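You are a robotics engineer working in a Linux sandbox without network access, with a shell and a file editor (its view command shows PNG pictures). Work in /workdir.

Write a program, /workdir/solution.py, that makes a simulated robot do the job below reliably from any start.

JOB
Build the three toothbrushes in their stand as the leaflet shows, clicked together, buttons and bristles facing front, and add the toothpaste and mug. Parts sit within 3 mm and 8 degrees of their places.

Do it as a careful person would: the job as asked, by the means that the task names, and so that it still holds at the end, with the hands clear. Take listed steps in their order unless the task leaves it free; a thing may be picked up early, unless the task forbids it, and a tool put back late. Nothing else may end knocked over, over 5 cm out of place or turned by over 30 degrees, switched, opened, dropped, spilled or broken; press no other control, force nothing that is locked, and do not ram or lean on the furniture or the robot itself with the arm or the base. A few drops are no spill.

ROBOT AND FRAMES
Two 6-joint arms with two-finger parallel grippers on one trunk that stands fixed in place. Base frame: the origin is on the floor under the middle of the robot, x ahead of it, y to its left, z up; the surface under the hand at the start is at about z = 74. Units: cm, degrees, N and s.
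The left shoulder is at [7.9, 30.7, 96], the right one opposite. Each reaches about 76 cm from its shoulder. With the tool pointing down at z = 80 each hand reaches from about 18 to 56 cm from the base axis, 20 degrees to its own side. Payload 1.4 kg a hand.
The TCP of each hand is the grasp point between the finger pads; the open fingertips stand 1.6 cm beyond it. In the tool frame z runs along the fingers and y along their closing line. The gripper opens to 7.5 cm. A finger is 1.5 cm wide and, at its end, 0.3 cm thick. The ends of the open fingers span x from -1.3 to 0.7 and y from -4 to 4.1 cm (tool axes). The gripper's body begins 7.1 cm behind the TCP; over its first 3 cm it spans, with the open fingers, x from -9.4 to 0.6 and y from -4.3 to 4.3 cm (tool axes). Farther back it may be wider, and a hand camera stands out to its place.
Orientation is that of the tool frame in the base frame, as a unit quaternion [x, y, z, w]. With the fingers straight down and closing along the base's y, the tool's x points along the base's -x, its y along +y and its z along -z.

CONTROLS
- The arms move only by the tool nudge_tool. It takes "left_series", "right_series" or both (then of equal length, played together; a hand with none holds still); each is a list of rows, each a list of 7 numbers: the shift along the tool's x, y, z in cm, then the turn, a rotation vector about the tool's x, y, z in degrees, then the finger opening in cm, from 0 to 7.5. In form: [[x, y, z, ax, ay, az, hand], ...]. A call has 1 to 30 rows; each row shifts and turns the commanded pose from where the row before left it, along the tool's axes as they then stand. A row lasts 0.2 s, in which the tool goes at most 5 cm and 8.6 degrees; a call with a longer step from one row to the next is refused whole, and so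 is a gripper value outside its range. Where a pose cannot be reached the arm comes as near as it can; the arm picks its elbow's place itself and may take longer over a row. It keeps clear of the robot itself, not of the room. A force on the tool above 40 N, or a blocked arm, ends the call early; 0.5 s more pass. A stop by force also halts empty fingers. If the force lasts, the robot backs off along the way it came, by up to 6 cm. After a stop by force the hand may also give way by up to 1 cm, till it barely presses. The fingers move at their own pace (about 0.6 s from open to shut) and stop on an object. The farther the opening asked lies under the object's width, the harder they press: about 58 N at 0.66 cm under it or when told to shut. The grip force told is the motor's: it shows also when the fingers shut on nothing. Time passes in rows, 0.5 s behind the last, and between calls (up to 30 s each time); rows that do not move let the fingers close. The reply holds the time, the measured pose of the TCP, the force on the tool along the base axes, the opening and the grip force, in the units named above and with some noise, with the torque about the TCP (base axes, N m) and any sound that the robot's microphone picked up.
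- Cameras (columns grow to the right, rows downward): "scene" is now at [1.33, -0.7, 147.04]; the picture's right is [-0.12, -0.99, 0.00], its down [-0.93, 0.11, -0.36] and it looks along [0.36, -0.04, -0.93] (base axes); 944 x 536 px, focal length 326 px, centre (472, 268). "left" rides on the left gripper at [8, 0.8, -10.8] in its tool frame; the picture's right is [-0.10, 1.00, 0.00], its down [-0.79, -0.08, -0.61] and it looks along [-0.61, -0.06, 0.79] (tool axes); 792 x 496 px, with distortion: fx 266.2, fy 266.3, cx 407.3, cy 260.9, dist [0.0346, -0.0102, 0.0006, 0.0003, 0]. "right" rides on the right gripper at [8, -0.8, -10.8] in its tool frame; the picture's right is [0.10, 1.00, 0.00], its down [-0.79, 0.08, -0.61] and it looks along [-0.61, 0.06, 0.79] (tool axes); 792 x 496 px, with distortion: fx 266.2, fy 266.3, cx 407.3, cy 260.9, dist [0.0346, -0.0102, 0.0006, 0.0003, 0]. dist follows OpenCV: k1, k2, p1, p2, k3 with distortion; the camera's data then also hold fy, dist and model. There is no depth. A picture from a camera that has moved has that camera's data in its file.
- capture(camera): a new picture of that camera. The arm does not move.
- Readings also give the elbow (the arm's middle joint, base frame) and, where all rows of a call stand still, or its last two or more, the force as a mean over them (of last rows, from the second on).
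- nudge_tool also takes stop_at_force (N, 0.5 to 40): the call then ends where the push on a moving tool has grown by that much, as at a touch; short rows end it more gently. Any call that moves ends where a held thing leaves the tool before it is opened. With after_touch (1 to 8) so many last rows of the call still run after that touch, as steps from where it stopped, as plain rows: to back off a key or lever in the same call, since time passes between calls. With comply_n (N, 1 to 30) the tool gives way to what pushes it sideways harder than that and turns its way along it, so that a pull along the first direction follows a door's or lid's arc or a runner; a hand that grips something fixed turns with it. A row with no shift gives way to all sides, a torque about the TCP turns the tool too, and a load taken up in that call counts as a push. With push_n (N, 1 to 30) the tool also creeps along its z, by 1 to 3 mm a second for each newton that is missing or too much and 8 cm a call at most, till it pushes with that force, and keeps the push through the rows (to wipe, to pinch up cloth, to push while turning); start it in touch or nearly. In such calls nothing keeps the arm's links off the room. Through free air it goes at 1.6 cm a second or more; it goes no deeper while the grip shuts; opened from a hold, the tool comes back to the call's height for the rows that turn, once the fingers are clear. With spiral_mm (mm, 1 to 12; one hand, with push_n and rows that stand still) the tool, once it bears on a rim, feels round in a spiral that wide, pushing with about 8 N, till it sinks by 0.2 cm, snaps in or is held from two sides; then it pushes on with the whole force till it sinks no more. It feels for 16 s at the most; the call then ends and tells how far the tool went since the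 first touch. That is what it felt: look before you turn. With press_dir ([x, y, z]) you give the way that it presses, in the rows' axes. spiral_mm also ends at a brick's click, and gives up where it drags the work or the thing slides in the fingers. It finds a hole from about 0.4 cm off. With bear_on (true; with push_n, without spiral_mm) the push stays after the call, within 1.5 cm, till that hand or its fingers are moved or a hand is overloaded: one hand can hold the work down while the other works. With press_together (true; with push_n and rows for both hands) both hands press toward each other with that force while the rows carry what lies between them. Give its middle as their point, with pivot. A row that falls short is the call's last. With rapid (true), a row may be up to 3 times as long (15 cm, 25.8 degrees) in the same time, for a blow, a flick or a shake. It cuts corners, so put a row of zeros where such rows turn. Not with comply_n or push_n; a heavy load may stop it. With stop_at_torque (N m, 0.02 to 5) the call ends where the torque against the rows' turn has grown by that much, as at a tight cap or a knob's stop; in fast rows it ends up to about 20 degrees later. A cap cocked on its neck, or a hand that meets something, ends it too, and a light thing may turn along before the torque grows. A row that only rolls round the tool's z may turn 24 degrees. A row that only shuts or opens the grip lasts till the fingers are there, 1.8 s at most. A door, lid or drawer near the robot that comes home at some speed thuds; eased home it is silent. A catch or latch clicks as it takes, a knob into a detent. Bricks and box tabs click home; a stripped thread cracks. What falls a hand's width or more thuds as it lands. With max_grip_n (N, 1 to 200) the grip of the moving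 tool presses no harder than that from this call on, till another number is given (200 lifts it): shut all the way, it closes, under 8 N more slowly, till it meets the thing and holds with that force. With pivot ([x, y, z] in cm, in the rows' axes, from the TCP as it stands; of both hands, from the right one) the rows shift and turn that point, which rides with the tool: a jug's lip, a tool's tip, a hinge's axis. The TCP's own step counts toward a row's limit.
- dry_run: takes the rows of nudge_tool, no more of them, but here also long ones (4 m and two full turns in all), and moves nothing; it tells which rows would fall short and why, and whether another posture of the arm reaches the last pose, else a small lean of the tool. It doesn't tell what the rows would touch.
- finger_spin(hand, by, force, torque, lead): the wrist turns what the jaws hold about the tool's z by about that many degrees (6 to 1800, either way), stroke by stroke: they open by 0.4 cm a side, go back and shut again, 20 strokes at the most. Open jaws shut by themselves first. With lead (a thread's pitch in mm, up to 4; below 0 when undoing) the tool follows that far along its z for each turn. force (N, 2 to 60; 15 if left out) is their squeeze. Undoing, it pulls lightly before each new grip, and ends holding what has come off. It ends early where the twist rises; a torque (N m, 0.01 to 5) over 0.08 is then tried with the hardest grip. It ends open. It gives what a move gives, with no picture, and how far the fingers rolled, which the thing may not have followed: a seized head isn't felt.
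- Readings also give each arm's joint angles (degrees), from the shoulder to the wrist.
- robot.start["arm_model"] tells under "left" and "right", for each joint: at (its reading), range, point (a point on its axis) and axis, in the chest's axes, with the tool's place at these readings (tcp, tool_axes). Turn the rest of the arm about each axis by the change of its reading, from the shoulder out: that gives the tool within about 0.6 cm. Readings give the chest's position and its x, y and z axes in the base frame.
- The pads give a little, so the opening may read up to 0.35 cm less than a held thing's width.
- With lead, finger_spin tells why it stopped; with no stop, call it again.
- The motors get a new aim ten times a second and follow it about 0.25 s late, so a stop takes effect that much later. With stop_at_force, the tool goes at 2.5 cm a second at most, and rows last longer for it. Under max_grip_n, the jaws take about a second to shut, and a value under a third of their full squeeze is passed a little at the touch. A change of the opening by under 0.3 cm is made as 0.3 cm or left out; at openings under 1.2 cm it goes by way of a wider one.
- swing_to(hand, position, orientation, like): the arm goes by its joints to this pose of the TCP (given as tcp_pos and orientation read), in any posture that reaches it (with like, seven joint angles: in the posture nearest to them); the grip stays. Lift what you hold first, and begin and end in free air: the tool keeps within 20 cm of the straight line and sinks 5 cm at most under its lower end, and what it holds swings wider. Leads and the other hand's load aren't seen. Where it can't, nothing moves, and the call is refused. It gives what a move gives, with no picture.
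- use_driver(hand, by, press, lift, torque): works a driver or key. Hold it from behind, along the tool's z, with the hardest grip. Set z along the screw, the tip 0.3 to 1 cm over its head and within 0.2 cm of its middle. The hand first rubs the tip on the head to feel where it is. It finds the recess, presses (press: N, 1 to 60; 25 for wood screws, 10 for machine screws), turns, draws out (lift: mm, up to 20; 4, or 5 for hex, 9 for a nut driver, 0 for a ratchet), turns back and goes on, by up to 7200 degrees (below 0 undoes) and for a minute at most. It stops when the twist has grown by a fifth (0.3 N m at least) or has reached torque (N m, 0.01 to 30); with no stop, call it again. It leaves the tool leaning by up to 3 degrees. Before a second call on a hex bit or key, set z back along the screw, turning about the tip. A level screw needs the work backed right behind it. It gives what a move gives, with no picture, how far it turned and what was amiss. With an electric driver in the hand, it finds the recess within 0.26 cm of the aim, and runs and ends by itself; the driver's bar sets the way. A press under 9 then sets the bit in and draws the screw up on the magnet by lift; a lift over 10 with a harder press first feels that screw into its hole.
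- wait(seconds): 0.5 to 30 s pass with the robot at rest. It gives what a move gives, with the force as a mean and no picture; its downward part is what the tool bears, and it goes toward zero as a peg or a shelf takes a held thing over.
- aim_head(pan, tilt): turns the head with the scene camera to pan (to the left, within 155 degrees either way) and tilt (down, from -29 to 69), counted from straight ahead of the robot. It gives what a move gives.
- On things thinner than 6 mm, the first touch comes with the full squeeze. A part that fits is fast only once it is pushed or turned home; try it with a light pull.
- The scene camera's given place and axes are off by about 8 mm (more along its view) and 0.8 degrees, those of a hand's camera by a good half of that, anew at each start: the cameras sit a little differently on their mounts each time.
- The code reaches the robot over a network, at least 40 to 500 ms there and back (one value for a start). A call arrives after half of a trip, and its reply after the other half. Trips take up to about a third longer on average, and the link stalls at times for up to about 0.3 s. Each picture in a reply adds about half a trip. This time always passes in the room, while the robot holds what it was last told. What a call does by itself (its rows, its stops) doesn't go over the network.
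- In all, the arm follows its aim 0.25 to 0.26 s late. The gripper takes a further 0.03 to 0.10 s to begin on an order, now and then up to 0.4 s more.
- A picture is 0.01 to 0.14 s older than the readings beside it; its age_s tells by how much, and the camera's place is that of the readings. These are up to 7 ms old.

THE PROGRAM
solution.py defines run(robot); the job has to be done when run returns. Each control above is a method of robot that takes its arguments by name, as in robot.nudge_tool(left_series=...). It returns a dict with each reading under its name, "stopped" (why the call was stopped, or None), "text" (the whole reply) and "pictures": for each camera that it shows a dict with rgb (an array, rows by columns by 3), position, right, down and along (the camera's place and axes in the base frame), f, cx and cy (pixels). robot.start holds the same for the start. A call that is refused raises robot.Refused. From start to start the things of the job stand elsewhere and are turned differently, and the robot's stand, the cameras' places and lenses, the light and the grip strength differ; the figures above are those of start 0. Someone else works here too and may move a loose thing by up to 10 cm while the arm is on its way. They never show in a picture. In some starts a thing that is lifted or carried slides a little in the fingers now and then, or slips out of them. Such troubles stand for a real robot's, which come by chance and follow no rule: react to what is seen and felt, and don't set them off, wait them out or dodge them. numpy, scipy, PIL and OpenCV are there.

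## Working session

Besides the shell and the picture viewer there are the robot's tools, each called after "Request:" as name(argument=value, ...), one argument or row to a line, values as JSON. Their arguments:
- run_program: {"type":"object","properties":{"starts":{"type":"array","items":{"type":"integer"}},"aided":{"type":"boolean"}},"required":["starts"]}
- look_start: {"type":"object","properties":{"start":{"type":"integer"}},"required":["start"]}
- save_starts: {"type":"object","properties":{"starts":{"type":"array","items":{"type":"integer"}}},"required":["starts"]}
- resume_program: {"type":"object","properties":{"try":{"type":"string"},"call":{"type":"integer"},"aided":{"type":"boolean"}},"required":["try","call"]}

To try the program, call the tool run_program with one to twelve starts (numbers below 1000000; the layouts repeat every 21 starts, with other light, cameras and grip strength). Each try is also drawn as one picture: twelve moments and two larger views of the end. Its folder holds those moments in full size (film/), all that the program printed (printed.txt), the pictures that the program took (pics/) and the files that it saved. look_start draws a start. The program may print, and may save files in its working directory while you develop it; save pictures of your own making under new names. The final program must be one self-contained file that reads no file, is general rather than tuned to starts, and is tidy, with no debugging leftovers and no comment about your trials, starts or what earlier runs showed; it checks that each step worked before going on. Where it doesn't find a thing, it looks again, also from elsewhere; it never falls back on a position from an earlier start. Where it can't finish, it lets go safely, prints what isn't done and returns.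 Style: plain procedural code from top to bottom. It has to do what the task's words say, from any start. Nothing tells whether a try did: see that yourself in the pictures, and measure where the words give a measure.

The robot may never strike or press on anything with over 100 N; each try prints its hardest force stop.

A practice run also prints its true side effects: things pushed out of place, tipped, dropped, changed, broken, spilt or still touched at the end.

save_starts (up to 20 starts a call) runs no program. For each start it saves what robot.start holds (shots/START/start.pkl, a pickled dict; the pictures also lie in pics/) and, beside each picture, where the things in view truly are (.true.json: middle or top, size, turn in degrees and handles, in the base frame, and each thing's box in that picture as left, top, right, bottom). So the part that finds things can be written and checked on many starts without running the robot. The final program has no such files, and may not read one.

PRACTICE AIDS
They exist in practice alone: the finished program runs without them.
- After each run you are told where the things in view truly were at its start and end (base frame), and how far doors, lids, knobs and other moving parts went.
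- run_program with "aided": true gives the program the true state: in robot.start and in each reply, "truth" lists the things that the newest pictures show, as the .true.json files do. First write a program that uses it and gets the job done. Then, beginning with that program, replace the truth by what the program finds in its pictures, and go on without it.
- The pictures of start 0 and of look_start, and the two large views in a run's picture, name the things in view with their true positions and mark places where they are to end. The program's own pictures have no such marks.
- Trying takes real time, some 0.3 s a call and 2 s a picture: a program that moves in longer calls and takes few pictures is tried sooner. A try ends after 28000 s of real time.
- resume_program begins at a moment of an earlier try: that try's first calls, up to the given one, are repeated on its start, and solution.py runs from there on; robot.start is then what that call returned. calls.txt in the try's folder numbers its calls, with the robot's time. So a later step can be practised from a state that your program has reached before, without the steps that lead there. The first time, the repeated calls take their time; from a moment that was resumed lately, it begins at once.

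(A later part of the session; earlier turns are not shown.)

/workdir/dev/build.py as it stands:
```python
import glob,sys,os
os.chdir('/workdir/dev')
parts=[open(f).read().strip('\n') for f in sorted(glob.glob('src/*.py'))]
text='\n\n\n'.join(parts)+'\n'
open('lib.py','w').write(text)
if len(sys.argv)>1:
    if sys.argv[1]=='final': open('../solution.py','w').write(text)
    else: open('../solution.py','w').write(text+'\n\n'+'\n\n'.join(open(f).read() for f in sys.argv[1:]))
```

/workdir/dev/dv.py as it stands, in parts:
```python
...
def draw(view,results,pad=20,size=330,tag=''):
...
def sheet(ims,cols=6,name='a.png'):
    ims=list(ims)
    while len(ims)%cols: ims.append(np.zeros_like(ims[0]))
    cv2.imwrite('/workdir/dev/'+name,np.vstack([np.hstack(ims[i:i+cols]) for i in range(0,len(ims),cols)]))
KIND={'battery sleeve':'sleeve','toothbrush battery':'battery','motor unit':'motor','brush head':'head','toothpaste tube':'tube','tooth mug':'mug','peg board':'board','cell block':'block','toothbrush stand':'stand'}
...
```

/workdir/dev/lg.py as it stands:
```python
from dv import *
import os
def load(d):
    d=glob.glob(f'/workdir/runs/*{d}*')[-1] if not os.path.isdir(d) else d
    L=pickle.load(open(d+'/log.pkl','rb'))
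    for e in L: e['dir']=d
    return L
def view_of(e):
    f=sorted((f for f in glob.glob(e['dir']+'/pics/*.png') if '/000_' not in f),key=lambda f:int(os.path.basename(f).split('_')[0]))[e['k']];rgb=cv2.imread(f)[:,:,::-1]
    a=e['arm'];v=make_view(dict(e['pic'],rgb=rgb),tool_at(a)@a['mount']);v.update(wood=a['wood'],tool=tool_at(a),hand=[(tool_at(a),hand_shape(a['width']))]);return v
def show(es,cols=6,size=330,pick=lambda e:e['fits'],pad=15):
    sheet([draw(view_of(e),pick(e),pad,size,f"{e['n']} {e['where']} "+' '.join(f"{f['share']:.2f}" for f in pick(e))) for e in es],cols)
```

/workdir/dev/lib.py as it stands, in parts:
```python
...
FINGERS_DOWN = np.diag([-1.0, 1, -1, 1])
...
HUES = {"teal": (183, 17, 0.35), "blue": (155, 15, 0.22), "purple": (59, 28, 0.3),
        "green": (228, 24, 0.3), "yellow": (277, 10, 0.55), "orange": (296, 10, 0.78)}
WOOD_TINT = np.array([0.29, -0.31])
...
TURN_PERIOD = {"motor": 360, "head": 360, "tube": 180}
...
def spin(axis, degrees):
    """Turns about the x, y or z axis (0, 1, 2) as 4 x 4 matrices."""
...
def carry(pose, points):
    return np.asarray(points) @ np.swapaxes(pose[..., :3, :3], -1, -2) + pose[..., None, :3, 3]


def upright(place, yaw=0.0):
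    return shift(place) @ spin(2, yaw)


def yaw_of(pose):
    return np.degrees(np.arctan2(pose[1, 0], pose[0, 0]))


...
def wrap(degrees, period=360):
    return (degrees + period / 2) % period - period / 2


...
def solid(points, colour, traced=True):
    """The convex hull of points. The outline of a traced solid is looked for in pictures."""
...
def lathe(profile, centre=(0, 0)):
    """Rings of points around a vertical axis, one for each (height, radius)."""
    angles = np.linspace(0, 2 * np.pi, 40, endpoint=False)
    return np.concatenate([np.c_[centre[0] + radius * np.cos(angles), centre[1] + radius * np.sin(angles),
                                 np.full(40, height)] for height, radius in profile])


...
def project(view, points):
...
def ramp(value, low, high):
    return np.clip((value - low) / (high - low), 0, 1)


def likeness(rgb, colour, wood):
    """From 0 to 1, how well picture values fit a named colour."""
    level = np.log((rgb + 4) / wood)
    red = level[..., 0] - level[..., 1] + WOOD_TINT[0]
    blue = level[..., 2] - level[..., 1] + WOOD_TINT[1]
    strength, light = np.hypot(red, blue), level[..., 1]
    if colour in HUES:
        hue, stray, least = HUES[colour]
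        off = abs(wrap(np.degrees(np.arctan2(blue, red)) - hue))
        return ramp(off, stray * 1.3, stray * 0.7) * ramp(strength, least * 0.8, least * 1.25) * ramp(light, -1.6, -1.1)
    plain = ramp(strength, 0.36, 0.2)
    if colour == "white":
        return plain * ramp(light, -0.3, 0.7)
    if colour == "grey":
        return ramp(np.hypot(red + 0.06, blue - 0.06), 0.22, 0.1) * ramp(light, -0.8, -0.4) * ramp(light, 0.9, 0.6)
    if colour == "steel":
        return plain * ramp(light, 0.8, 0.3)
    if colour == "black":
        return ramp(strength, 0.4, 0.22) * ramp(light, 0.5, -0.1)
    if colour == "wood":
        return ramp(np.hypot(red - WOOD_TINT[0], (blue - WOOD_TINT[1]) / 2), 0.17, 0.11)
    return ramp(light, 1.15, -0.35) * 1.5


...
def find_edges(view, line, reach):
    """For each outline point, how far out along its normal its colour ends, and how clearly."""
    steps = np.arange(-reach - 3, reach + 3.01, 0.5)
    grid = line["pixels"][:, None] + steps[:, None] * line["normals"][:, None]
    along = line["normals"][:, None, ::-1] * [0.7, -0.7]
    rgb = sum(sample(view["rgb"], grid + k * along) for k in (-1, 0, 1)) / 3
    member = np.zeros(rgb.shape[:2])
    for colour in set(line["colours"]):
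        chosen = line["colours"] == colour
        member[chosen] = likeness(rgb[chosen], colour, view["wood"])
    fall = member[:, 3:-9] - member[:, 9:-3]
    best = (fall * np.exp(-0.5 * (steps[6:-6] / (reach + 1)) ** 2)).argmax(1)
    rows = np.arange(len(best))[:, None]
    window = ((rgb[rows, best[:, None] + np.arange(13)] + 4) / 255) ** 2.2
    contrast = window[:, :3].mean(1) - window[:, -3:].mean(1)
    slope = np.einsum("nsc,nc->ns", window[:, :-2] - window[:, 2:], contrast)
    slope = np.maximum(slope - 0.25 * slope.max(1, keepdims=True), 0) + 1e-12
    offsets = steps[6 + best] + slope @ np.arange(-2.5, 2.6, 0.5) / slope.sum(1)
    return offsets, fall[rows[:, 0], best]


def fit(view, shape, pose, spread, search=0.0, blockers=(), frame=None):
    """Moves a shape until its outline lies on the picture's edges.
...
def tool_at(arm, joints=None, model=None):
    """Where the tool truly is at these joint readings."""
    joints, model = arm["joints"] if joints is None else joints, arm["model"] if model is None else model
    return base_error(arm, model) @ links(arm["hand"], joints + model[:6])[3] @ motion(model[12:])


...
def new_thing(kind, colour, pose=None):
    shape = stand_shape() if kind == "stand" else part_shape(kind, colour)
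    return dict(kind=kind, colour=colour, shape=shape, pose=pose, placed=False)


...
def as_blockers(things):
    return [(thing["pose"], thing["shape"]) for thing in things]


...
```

View /workdir/dev/a.png

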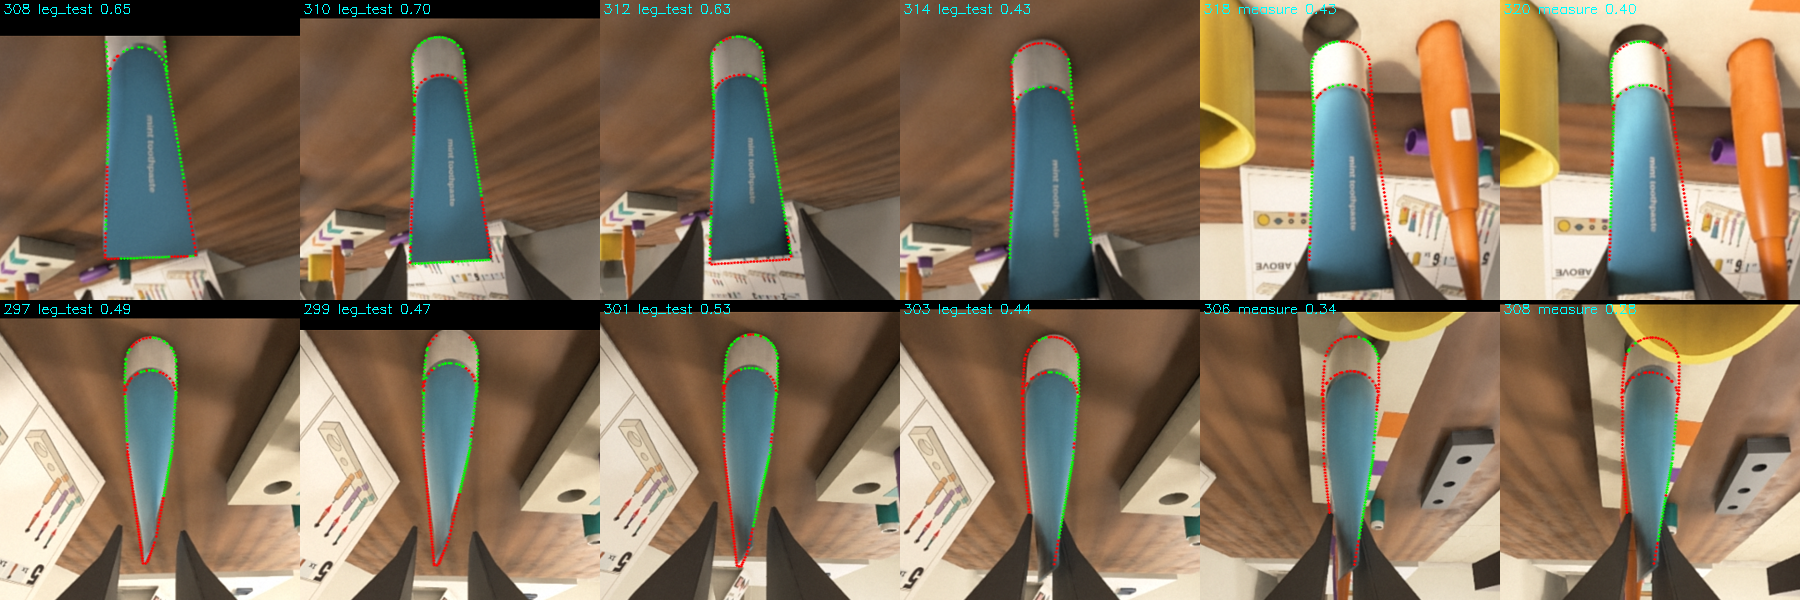

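```bash
cd /workdir/dev; python3 - <<'E'
import re
p='src/30_vision.py';s=open(p).read()
s=s.replace('''        off = abs(wrap(np.degrees(np.arctan2(blue, red)) - hue))
''','''        off = abs(wrap(np.degrees(np.arctan2(blue, red)) - hue))
        least = least * (1 - 0.55 * ramp(rgb.max(-1), 215, 255))
''')
s=s.replace('''    fall = member[:, 3:-9] - member[:, 9:-3]
''','''    level = np.log(rgb + 12)
    sharp = ramp(norm(level[:, 4:-8] - level[:, 8:-4], axis=-1), *SHARP[:2])
    fall = sharp * (SHARP[2] + (1 - SHARP[2]) * (member[:, 3:-9] - member[:, 9:-3]))
''')
open(p,'w').write(s)
p='src/00_head.py';s=open(p).read()
s=s.replace('"orange": (296, 10, 0.78)}','"orange": (300, 12, 0.78)}\nSHARP = [0.04, 0.3, 0.3]')
open(p,'w').write(s)
E
python3 build.py; cat > t27.py <<'E'
from lg import *
import lib
def world_of(e): return [dict(new_thing(k,c,p),placed=pl) for k,c,p,pl in e['things']]
ES=[e for d in('012_start24','012_start39') for e in load(d) if e['fits'] and e['fits'][0]['by']=='see_part' and not(d[-2:]=='24' and 205<e['n']<230)]
for e in ES: e['v']=view_of(e);e['T']=world_of(e)
def go():
    out={};res=[]
    for i in range(0,len(ES),3):
        P=[];S=[]
        for e in ES[i:i+3]:
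            pr=ES[i]['fits'][0]['prior'];T=e['T'];t=min((t for t in T[4:] if t['pose'] is not None),key=lambda t:norm(t['pose']-pr))
            r=fit(e['v'],t['shape'],pr,[1,1,.15,.3,.3,8 if t['kind'] in TURN_PERIOD else .1],1.5,[*e['v']['hand'],*as_blockers([o for o in T if o is not t and o['pose'] is not None])])
            tr=[x for x in e['truth'] if KIND.get(x['name'])==t['kind']];tr=min(tr,key=lambda x:norm(x['centre'][:2]-pr[:2,3]))
            P.append(np.r_[r['pose'][:3,3]*10,wrap(yaw_of(r['pose'])-tr['yaw'],180)]);S.append(r['share']);res.append((e,r))
        out.setdefault(t['kind'],[]).append(np.r_[np.mean(S),np.min(S),norm(np.std(P,0)[:3]),np.sqrt(np.mean(np.array(P)[:,3]**2)) if t['kind'] in TURN_PERIOD else 0])
    print(lib.SHARP,'  '.join(f"{k} {np.mean(v,0)}" for k,v in out.items()));return res
if __name__=='__main__':
  for S in([-1,0,0],[.04,.3,0],[.04,.3,.3],[.04,.2,.4],[.08,.5,.4],[.02,.15,.25]):
    lib.SHARP[:]=S;res=go()
  lib.SHARP[:]=[.04,.3,.3];res=go()
  res=sorted(res,key=lambda x:x[1]['share'])[:18]
  sheet([draw(e['v'],[r],30,300,f"{e['n']} {r['share']:.2f}") for e,r in res],6)
E
python3 t27.py
```

```text
[-1, 0, 0] sleeve [0.89 0.81 0.4  0.  ]  battery [0.86 0.81 0.46 0.  ]  motor [0.77 0.71 0.84 3.33]  head [0.77 0.63 2.24 4.25]  mug [0.96 0.92 0.66 0.  ]  tube [0.59 0.51 1.42 7.47]
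[0.04, 0.3, 0] sleeve [0.88 0.8  0.4  0.  ]  battery [0.86 0.8  0.48 0.  ]  motor [0.75 0.72 0.73 2.92]  head [0.75 0.59 1.87 2.28]  mug [0.95 0.93 0.67 0.  ]  tube [0.6  0.52 1.05 8.86]
[0.04, 0.3, 0.3] sleeve [0.91 0.84 0.4  0.  ]  battery [0.92 0.87 0.47 0.  ]  motor [0.85 0.81 0.68 3.78]  head [0.82 0.71 2.83 2.52]  mug [0.96 0.95 0.68 0.  ]  tube [0.72 0.66 1.92 8.85]
[0.04, 0.2, 0.4] sleeve [0.91 0.86 0.4  0.  ]  battery [0.94 0.91 0.45 0.  ]  motor [0.86 0.82 0.68 3.3 ]  head [0.83 0.72 2.99 3.53]  mug [0.96 0.94 0.66 0.  ]  tube [0.73 0.68 2.3  7.79]
[0.08, 0.5, 0.4] sleeve [0.9  0.83 0.39 0.  ]  battery [0.89 0.84 0.51 0.  ]  motor [0.86 0.82 0.57 3.81]  head [0.81 0.68 2.73 3.29]  mug [0.96 0.94 0.69 0.  ]  tube [0.71 0.65 2.19 8.48]
[0.02, 0.15, 0.25] sleeve [0.91 0.85 0.4  0.  ]  battery [0.93 0.9  0.45 0.  ]  motor [0.86 0.83 0.65 4.26]  head [0.81 0.71 3.4  3.45]  mug [0.96 0.94 0.66 0.  ]  tube [0.73 0.68 2.05 8.7 ]
[0.04, 0.3, 0.3] sleeve [0.91 0.84 0.4  0.  ]  battery [0.92 0.87 0.47 0.  ]  motor [0.85 0.81 0.68 3.78]  head [0.82 0.71 2.83 2.52]  mug [0.96 0.95 0.68 0.  ]  tube [0.72 0.66 1.92 8.85]
```

View /workdir/dev/a.png

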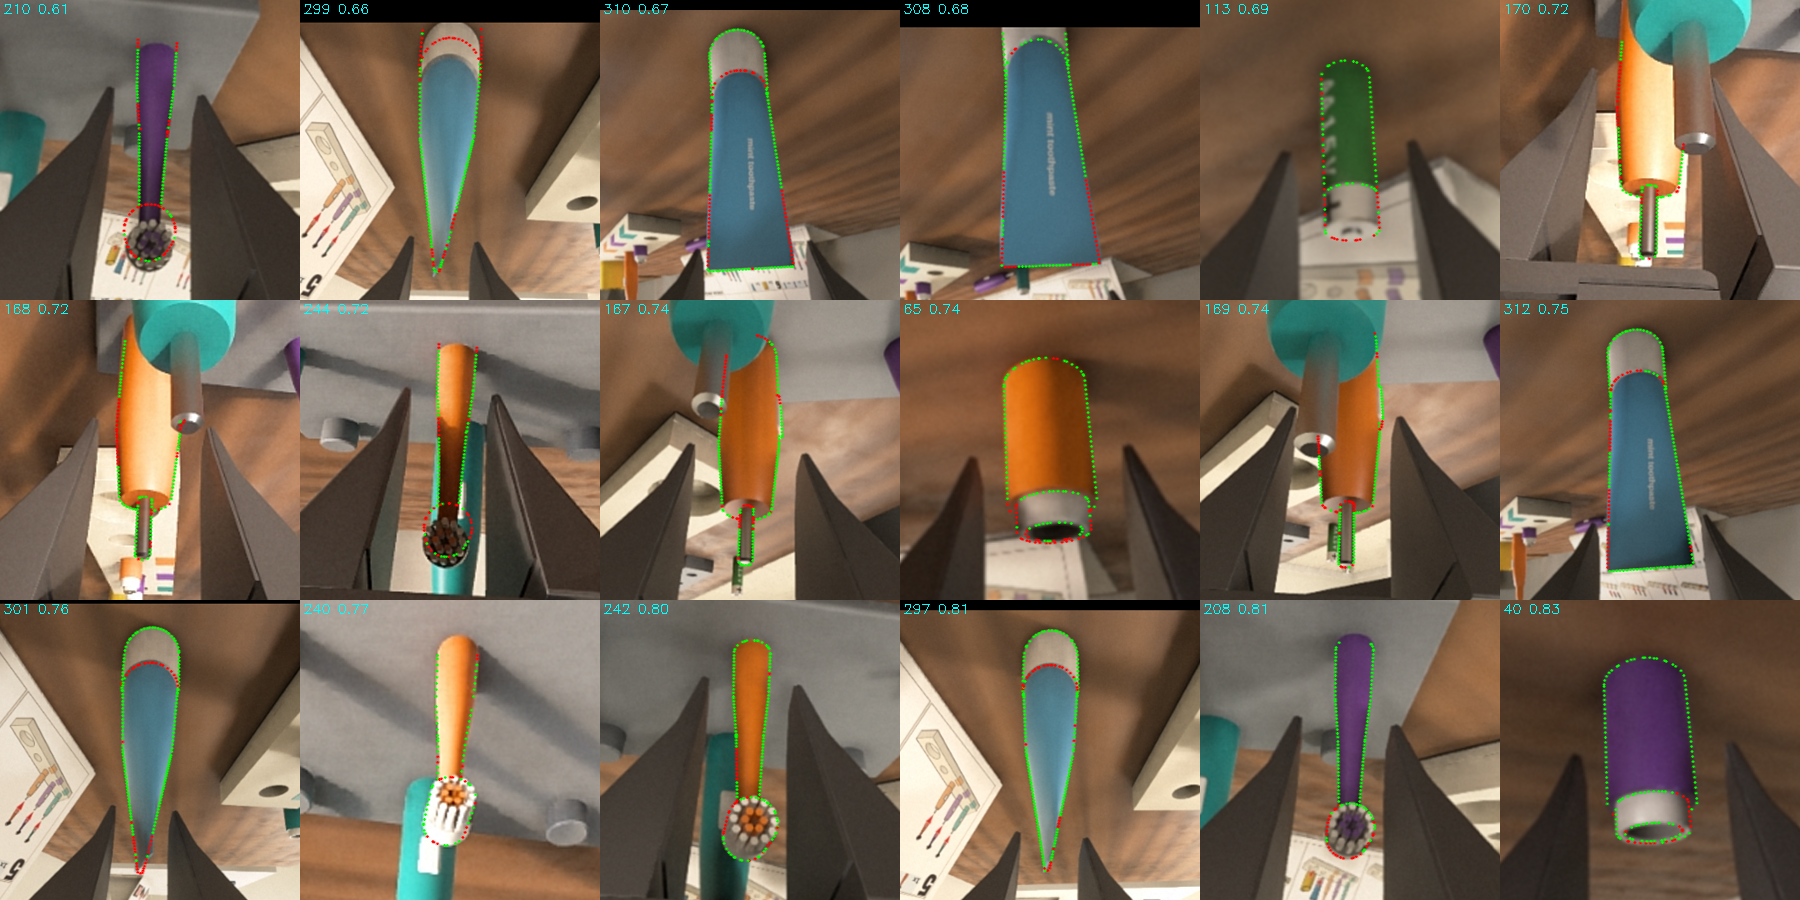

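```bash
cd /workdir/dev; cat > t28.py <<'E'
from lg import *
for d in('012_start24','012_start39'):
    L=load(d)
    for e in L:
        t=[t for t in e['truth'] if t['name']=='toothpaste tube'];s=[t for t in e['truth'] if t['name']=='toothbrush stand']
        if t and (e is L[-1] or e['n'] in(297,308,303,314,306,318)): print(e['n'],t[0],s and s[0]['yaw'],'est',[round(yaw_of(p),1) for k,c,p,_ in e['things'] if k in('tube','stand')],'hand',round(yaw_of(tool_at(e['arm'])@FINGERS_DOWN),1),[round(yaw_of(f['pose']),1) for f in e['fits']])
E
python3 t28.py; ls ../runs/012_start39/film
```

```text
308 {'name': 'toothpaste tube', 'centre': [35.7, 43.3, 80.3], 'size': [4.8, 3.2, 12.6], 'yaw': -147.0, 'tilt': 0, 'foot_top_z': [74.0, 86.6]} -83.0 est [np.float64(-82.0), np.float64(40.3)] hand -40.2 [np.float64(40.7)]
314 {'name': 'toothpaste tube', 'centre': [35.7, 43.2, 80.3], 'size': [4.8, 3.2, 12.6], 'yaw': -147.0, 'tilt': 1, 'foot_top_z': [74.0, 86.6]} -83.0 est [np.float64(-82.0), np.float64(40.3)] hand -38.0 [np.float64(39.6)]
318 {'name': 'toothpaste tube', 'centre': [47.9, -7.5, 84.9], 'size': [4.8, 3.2, 12.6], 'yaw': -92.0, 'tilt': 1, 'foot_top_z': [78.5, 91.2]} -83.0 est [np.float64(-82.0), np.float64(40.3)] hand 18.0 [np.float64(97.9), np.float64(-81.8)]
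331 {'name': 'toothpaste tube', 'centre': [47.8, -7.8, 81.1], 'size': [4.8, 3.2, 12.6], 'yaw': -93.0, 'tilt': 0, 'foot_top_z': [74.8, 87.4]} -83.0 est [np.float64(-82.0), np.float64(98.0)] hand 20.8 []
297 {'name': 'toothpaste tube', 'centre': [56.2, -0.2, 80.3], 'size': [4.8, 3.2, 12.6], 'yaw': -107.0, 'tilt': 0, 'foot_top_z': [74.0, 86.6]} -100.0 est [np.float64(-99.8), np.float64(75.0)] hand 73.6 [np.float64(76.9)]
303 {'name': 'toothpaste tube', 'centre': [56.0, -0.2, 80.4], 'size': [4.8, 3.2, 12.6], 'yaw': -108.0, 'tilt': 1, 'foot_top_z': [74.0, 86.7]} -100.0 est [np.float64(-99.8), np.float64(75.0)] hand 77.5 [np.float64(76.6)]
306 {'name': 'toothpaste tube', 'centre': [42.5, -6.5, 84.9], 'size': [4.8, 3.2, 12.6], 'yaw': -105.0, 'tilt': 0, 'foot_top_z': [78.6, 91.2]} -100.0 est [np.float64(-99.8), np.float64(75.0)] hand 79.6 [np.float64(78.6), np.float64(-99.8)]
308 {'name': 'toothpaste tube', 'centre': [42.0, -6.4, 83.6], 'size': [4.8, 3.2, 12.6], 'yaw': -104.0, 'tilt': 1, 'foot_top_z': [77.3, 89.9]} -100.0 est [np.float64(-99.8), np.float64(75.0)] hand 81.1 [np.float64(79.1), np.float64(-99.7)]
314 {'name': 'toothpaste tube', 'centre': [41.9, -6.7, 82.2], 'size': [4.8, 3.2, 12.6], 'yaw': -102.0, 'tilt': 1, 'foot_top_z': [75.8, 88.5]} -100.0 est [np.float64(-99.8), np.float64(75.0)] hand 82.6 [np.float64(80.8), np.float64(-99.8)]
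319 {'name': 'toothpaste tube', 'centre': [42.0, -6.5, 81.1], 'size': [4.8, 3.2, 12.6], 'yaw': -102.0, 'tilt': 0, 'foot_top_z': [74.8, 87.4]} -100.0 est [np.float64(-99.8), np.float64(80.2)] hand 82.6 []
00_0s.png
01_29s.png
02_54s.png
03_97s.png
04_130s.png
05_163s.png
06_209s.png
07_261s.png
08_338s.png
09_477s.png
10_591s.png
11_731s.png
```

```bash
cd /workdir/dev; cat > t29.py <<'E'
from lg import *
ims=[]
for d,ns in(('012_start24',(308,312,331)),('012_start39',(297,301,319))):
    for e in load(d):
        if e['n'] in ns:
            v=view_of(e);p=e['fits'][0]['pose'] if e['fits'] else [p for k,c,p,_ in e['things'] if k=='tube'][0]
            px=project(v,carry(p,[[0,0,0],[0,0,12.6]]));c=px.mean(0);k=4
            g=(np.stack(np.meshgrid(np.arange(310),np.arange(900)),-1)-[155,450])/3.3+c
            ims.append(np.ascontiguousarray(cv2.remap(v['rgb'],g.astype(np.float32),None,cv2.INTER_CUBIC).clip(0,255).astype(np.uint8)[:,:,::-1]))
sheet(ims,6)
E
python3 t29.py
```

```text
(no output)
```

View /workdir/dev/a.png

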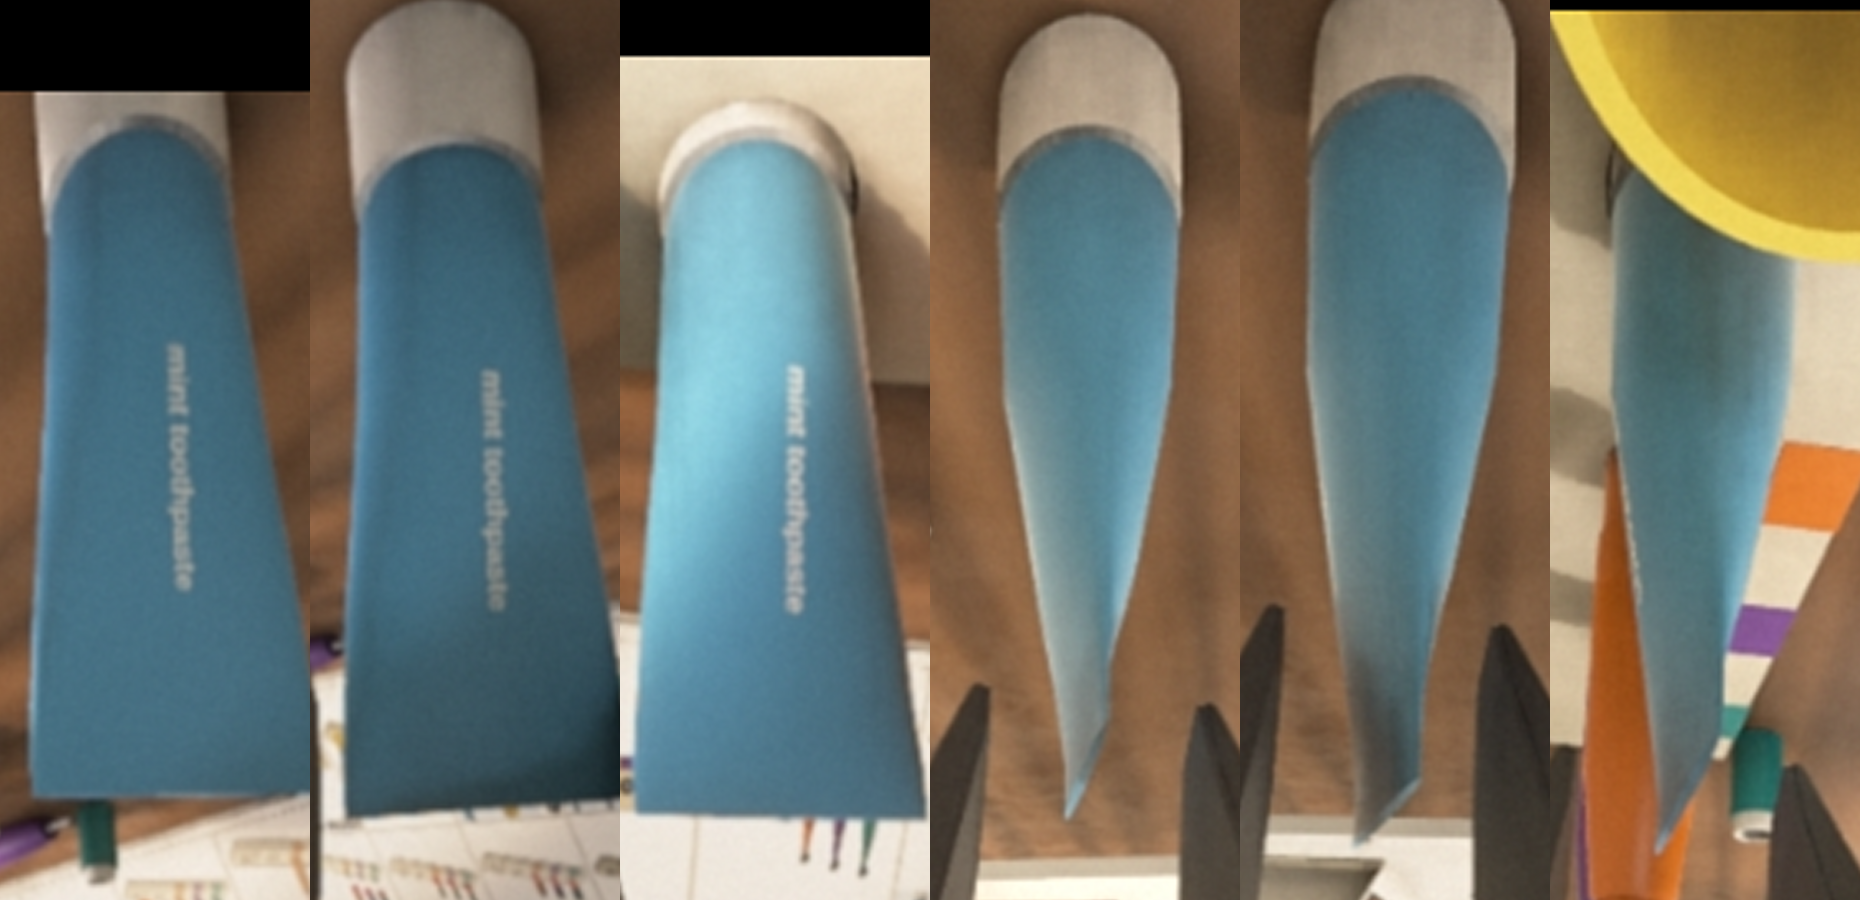

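```bash
cd /workdir/dev; cat > t30.py <<'E'
from lg import *
from scipy.optimize import minimize
ES=[]
for d,yaw in(('012_start24',34.0),('012_start39',73.2)):
    for e in load(d):
        if e['n'] in ((308,310,312) if d[-1]=='4' else (297,299,301)): e['v']=view_of(e);e['p']=upright([*e['fits'][0]['pose'][:2,3],74.05],yaw);ES.append(e)
def shape(x):
    zc,r0,zw,aw,bw,zt,at,bt=x;zs=[zc,zw,*np.linspace(zw,zt,4)[1:]]
    ring=lambda z:lathe([(z,1)])*[np.interp(z,[zc,zw,zt],[r0,aw,at]),np.interp(z,[zc,zw,zt],[r0,bw,bt]),1]
    return [solid(lathe([(0,1.43),(.17,1.6),(zc-.08,1.6),(zc,1.53)]),'white')]+[solid(np.r_[ring(a),ring(b)],'blue') for a,b in zip(zs,zs[1:])]
def go(x,free=.3,search=0):
    S=shape(x);return [fit(e['v'],S,e['p'],[1,1,.2,.4,.4,free],search,e['v']['hand']) for e in ES]
x=np.array([2.4,1.5,6.5,1.7,1.33,12.58,2.4,.08])
for e,r in zip(ES,go(x,.3,1)): e['p']=upright(r['pose'][:3,3],yaw_of(e['p']))
cost=lambda x:np.mean([np.log1p((r['misses']/.4)**2).mean() for r in go(x)])
st=np.array([.06,.03,.4,.05,.04,.05,.05,.03]);best=cost(x)
for it in range(7):
    for i in range(8):
        for s in(1,-1):
            while 1:
                y=x.copy();y[i]+=s*st[i];c=cost(y) if y[7]>.01 else 9
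                if c<best: best,x=c,y
                else: break
    st*=.7;print(best,x)
R=go(x,10,1.5);print([(round(r['share'],2),round(yaw_of(r['pose'])-yaw_of(e['p']),1),round(r['pose'][2,3],2)) for e,r in zip(ES,R)])
for dy in(-10,10):
  print([round(yaw_of(fit(e['v'],shape(x),e['p']@spin(2,dy),[1,1,.2,.4,.4,10],1.5,e['v']['hand'])['pose'])-yaw_of(e['p']),1) for e in ES])
sheet([draw(e['v'],[r],10,600) for e,r in zip(ES,R)],3)
E
time python3 t30.py
```

```text
0.7917632124208599 [ 2.28  1.56  6.1   1.8   1.33 12.48  2.5   0.08]
0.7575288376061328 [ 2.32  1.56  6.1   1.8   1.33 12.51  2.5   0.08]
0.7491049901623863 [ 2.32  1.55  6.1   1.8   1.33 12.51  2.5   0.08]
0.7468938547234657 [ 2.3   1.55  6.1   1.8   1.33 12.51  2.5   0.08]
0.7468938547234657 [ 2.3   1.55  6.1   1.8   1.33 12.51  2.5   0.08]
0.7408383375980724 [ 2.3   1.55  6.1   1.8   1.34 12.51  2.5   0.09]
0.739618425977625 [ 2.29  1.55  6.1   1.8   1.34 12.51  2.5   0.09]
[(np.float64(0.86), np.float64(1.1), np.float64(74.16)), (np.float64(0.87), np.float64(1.6), np.float64(74.12)), (np.float64(0.9), np.float64(0.9), np.float64(74.11)), (np.float64(0.8), np.float64(3.1), np.float64(74.36)), (np.float64(0.78), np.float64(1.2), np.float64(74.31)), (np.float64(0.76), np.float64(2.4), np.float64(74.44))]
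[np.float64(1.0), np.float64(1.3), np.float64(0.5), np.float64(1.7), np.float64(-5.2), np.float64(2.1)]
[np.float64(4.7), np.float64(2.0), np.float64(1.2), np.float64(5.8), np.float64(12.6), np.float64(12.8)]
real	0m17.429s
user	0m17.443s
sys	0m0.138s
```

View /workdir/dev/a.png

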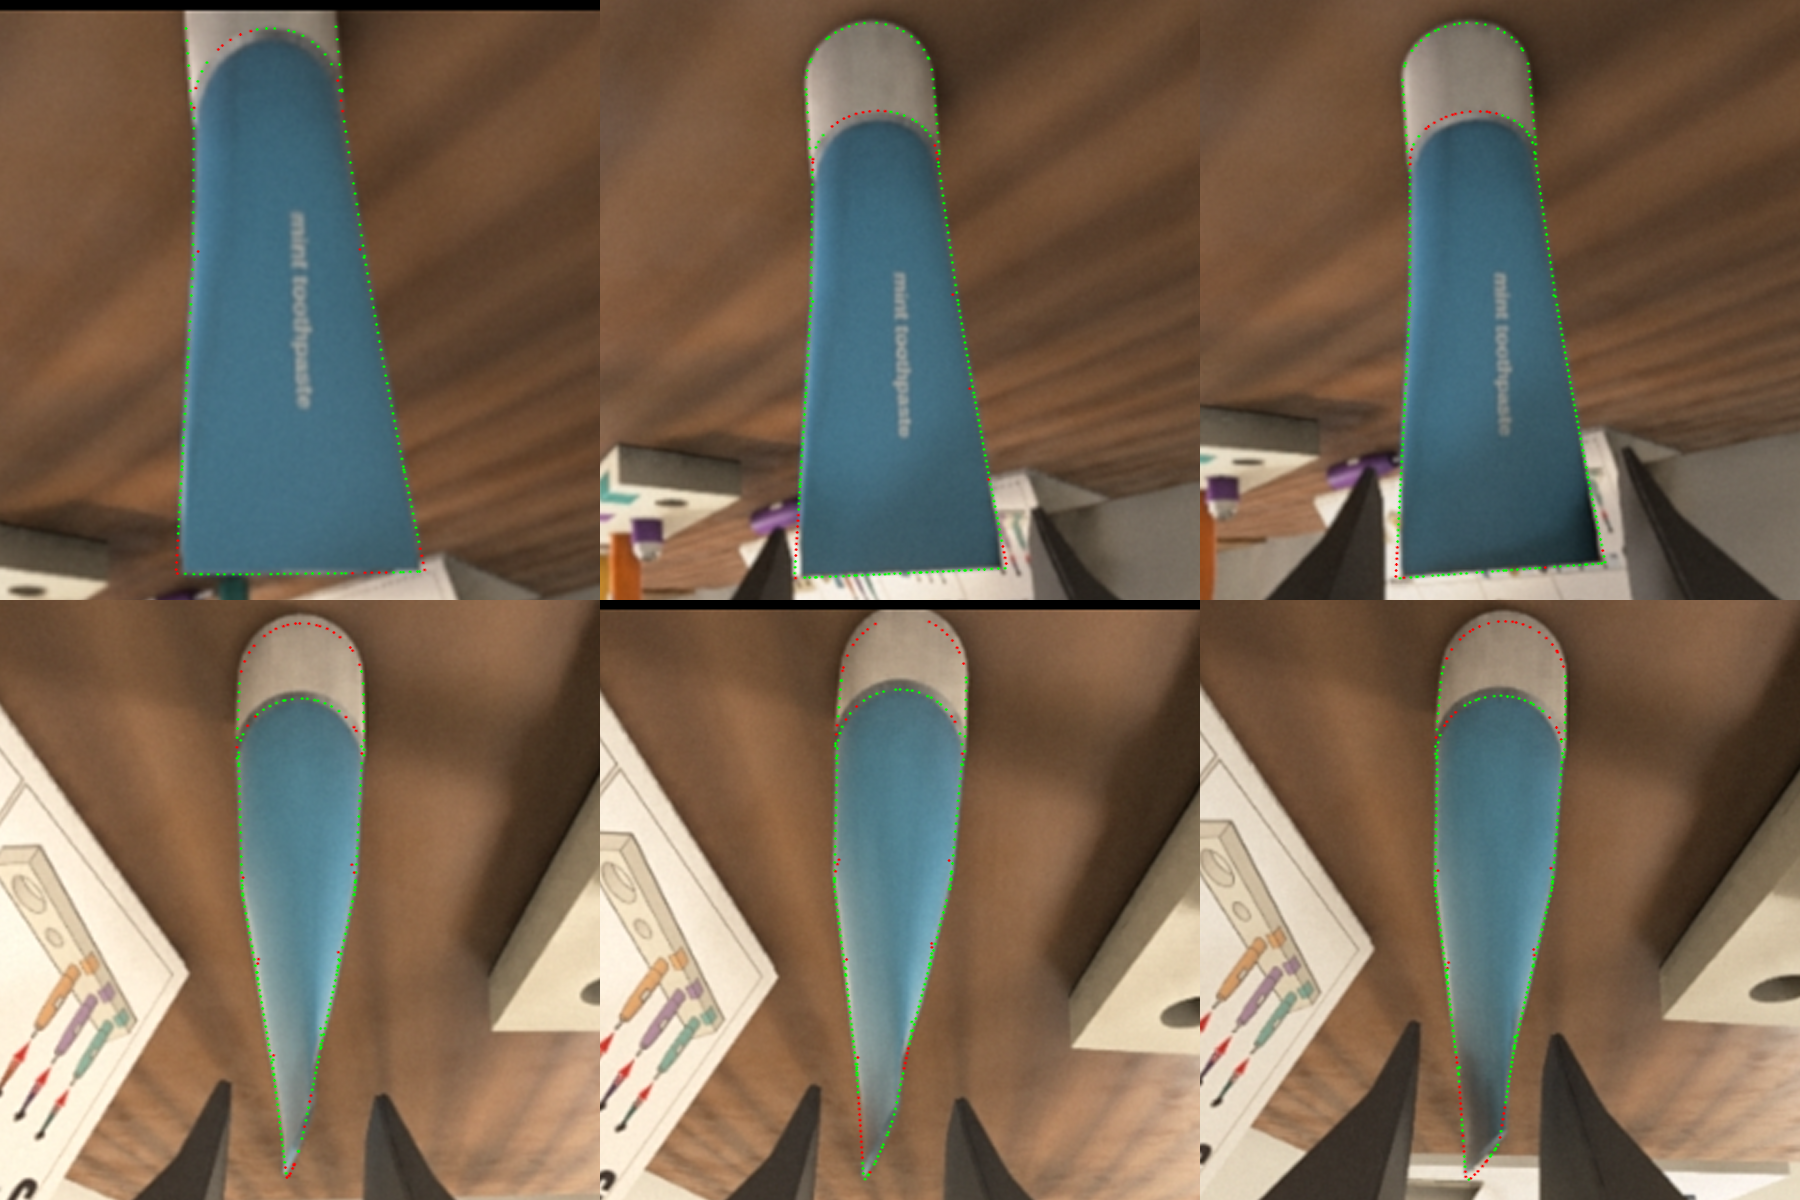

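```bash
cd /workdir/dev; python3 - <<'E'
s=open('t30.py').read()
s=s.replace("zc,r0,zw,aw,bw,zt,at,bt=x;zs=[zc,zw,*np.linspace(zw,zt,4)[1:]]","zc,r0,zw,aw,bw,zt,at,bt,zk,ak,bk=x;zs=[zc,zw,*np.linspace(zw,zk,3)[1:],zt]")
s=s.replace("np.interp(z,[zc,zw,zt],[r0,aw,at]),np.interp(z,[zc,zw,zt],[r0,bw,bt])","np.interp(z,[zc,zw,zk,zt],[r0,aw,ak,at]),np.interp(z,[zc,zw,zk,zt],[r0,bw,bk,bt])")
s=s.replace("x=np.array([2.4,1.5,6.5,1.7,1.33,12.58,2.4,.08])","x=np.array([2.45,1.49,6.2,1.78,1.33,12.6,2.4,.08,11.2,2.35,.35])").replace("st=np.array([.06,.03,.4,.05,.04,.05,.05,.03])","st=np.array([.04,.02,.3,.04,.04,.04,.04,.03,.4,.04,.05])").replace("range(8)","range(11)").replace("[1,1,.2,.4,.4,free]","[1,1,.08,.4,.4,free]").replace("74.05","74.1")
s=s.replace("sheet([draw(e['v'],[r],10,600) for e,r in zip(ES,R)],3)","sheet([draw(e['v'],[r],10,600)[:,150:450] for e,r in zip(ES,R)],6)")
open('t30.py','w').write(s)
E
python3 t30.py | sed 's/np.float64//g'
```

```text
0.5922441580270219 [ 2.57  1.51  6.2   1.82  1.33 12.64  2.4   0.05 11.2   2.35  0.35]
0.5607614091698744 [ 2.57  1.52  6.2   1.82  1.36 12.72  2.4   0.05 11.2   2.38  0.35]
0.5534986108116132 [ 2.61  1.53  6.2   1.82  1.36 12.72  2.4   0.05 11.2   2.38  0.35]
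0.5469776943559718 [ 2.6   1.53  6.2   1.82  1.36 12.72  2.4   0.05 11.2   2.38  0.33]
0.5430379112198794 [ 2.6   1.53  6.2   1.82  1.36 12.72  2.41  0.05 11.2   2.38  0.33]
0.5414180542830931 [ 2.6   1.53  6.2   1.82  1.36 12.72  2.41  0.05 11.2   2.38  0.34]
0.5414180542830931 [ 2.6   1.53  6.2   1.82  1.36 12.72  2.41  0.05 11.2   2.38  0.34]
[((0.94), (-0.1), (73.96)), ((0.96), (0.7), (73.91)), ((0.95), (0.6), (73.91)), ((0.94), (1.3), (74.17)), ((0.89), (0.8), (74.18)), ((0.86), (0.9), (74.2))]
[(0.4), (0.6), (0.5), (1.2), (0.7), (0.8)]
[(0.7), (1.2), (0.8), (11.3), (13.5), (15.6)]
```

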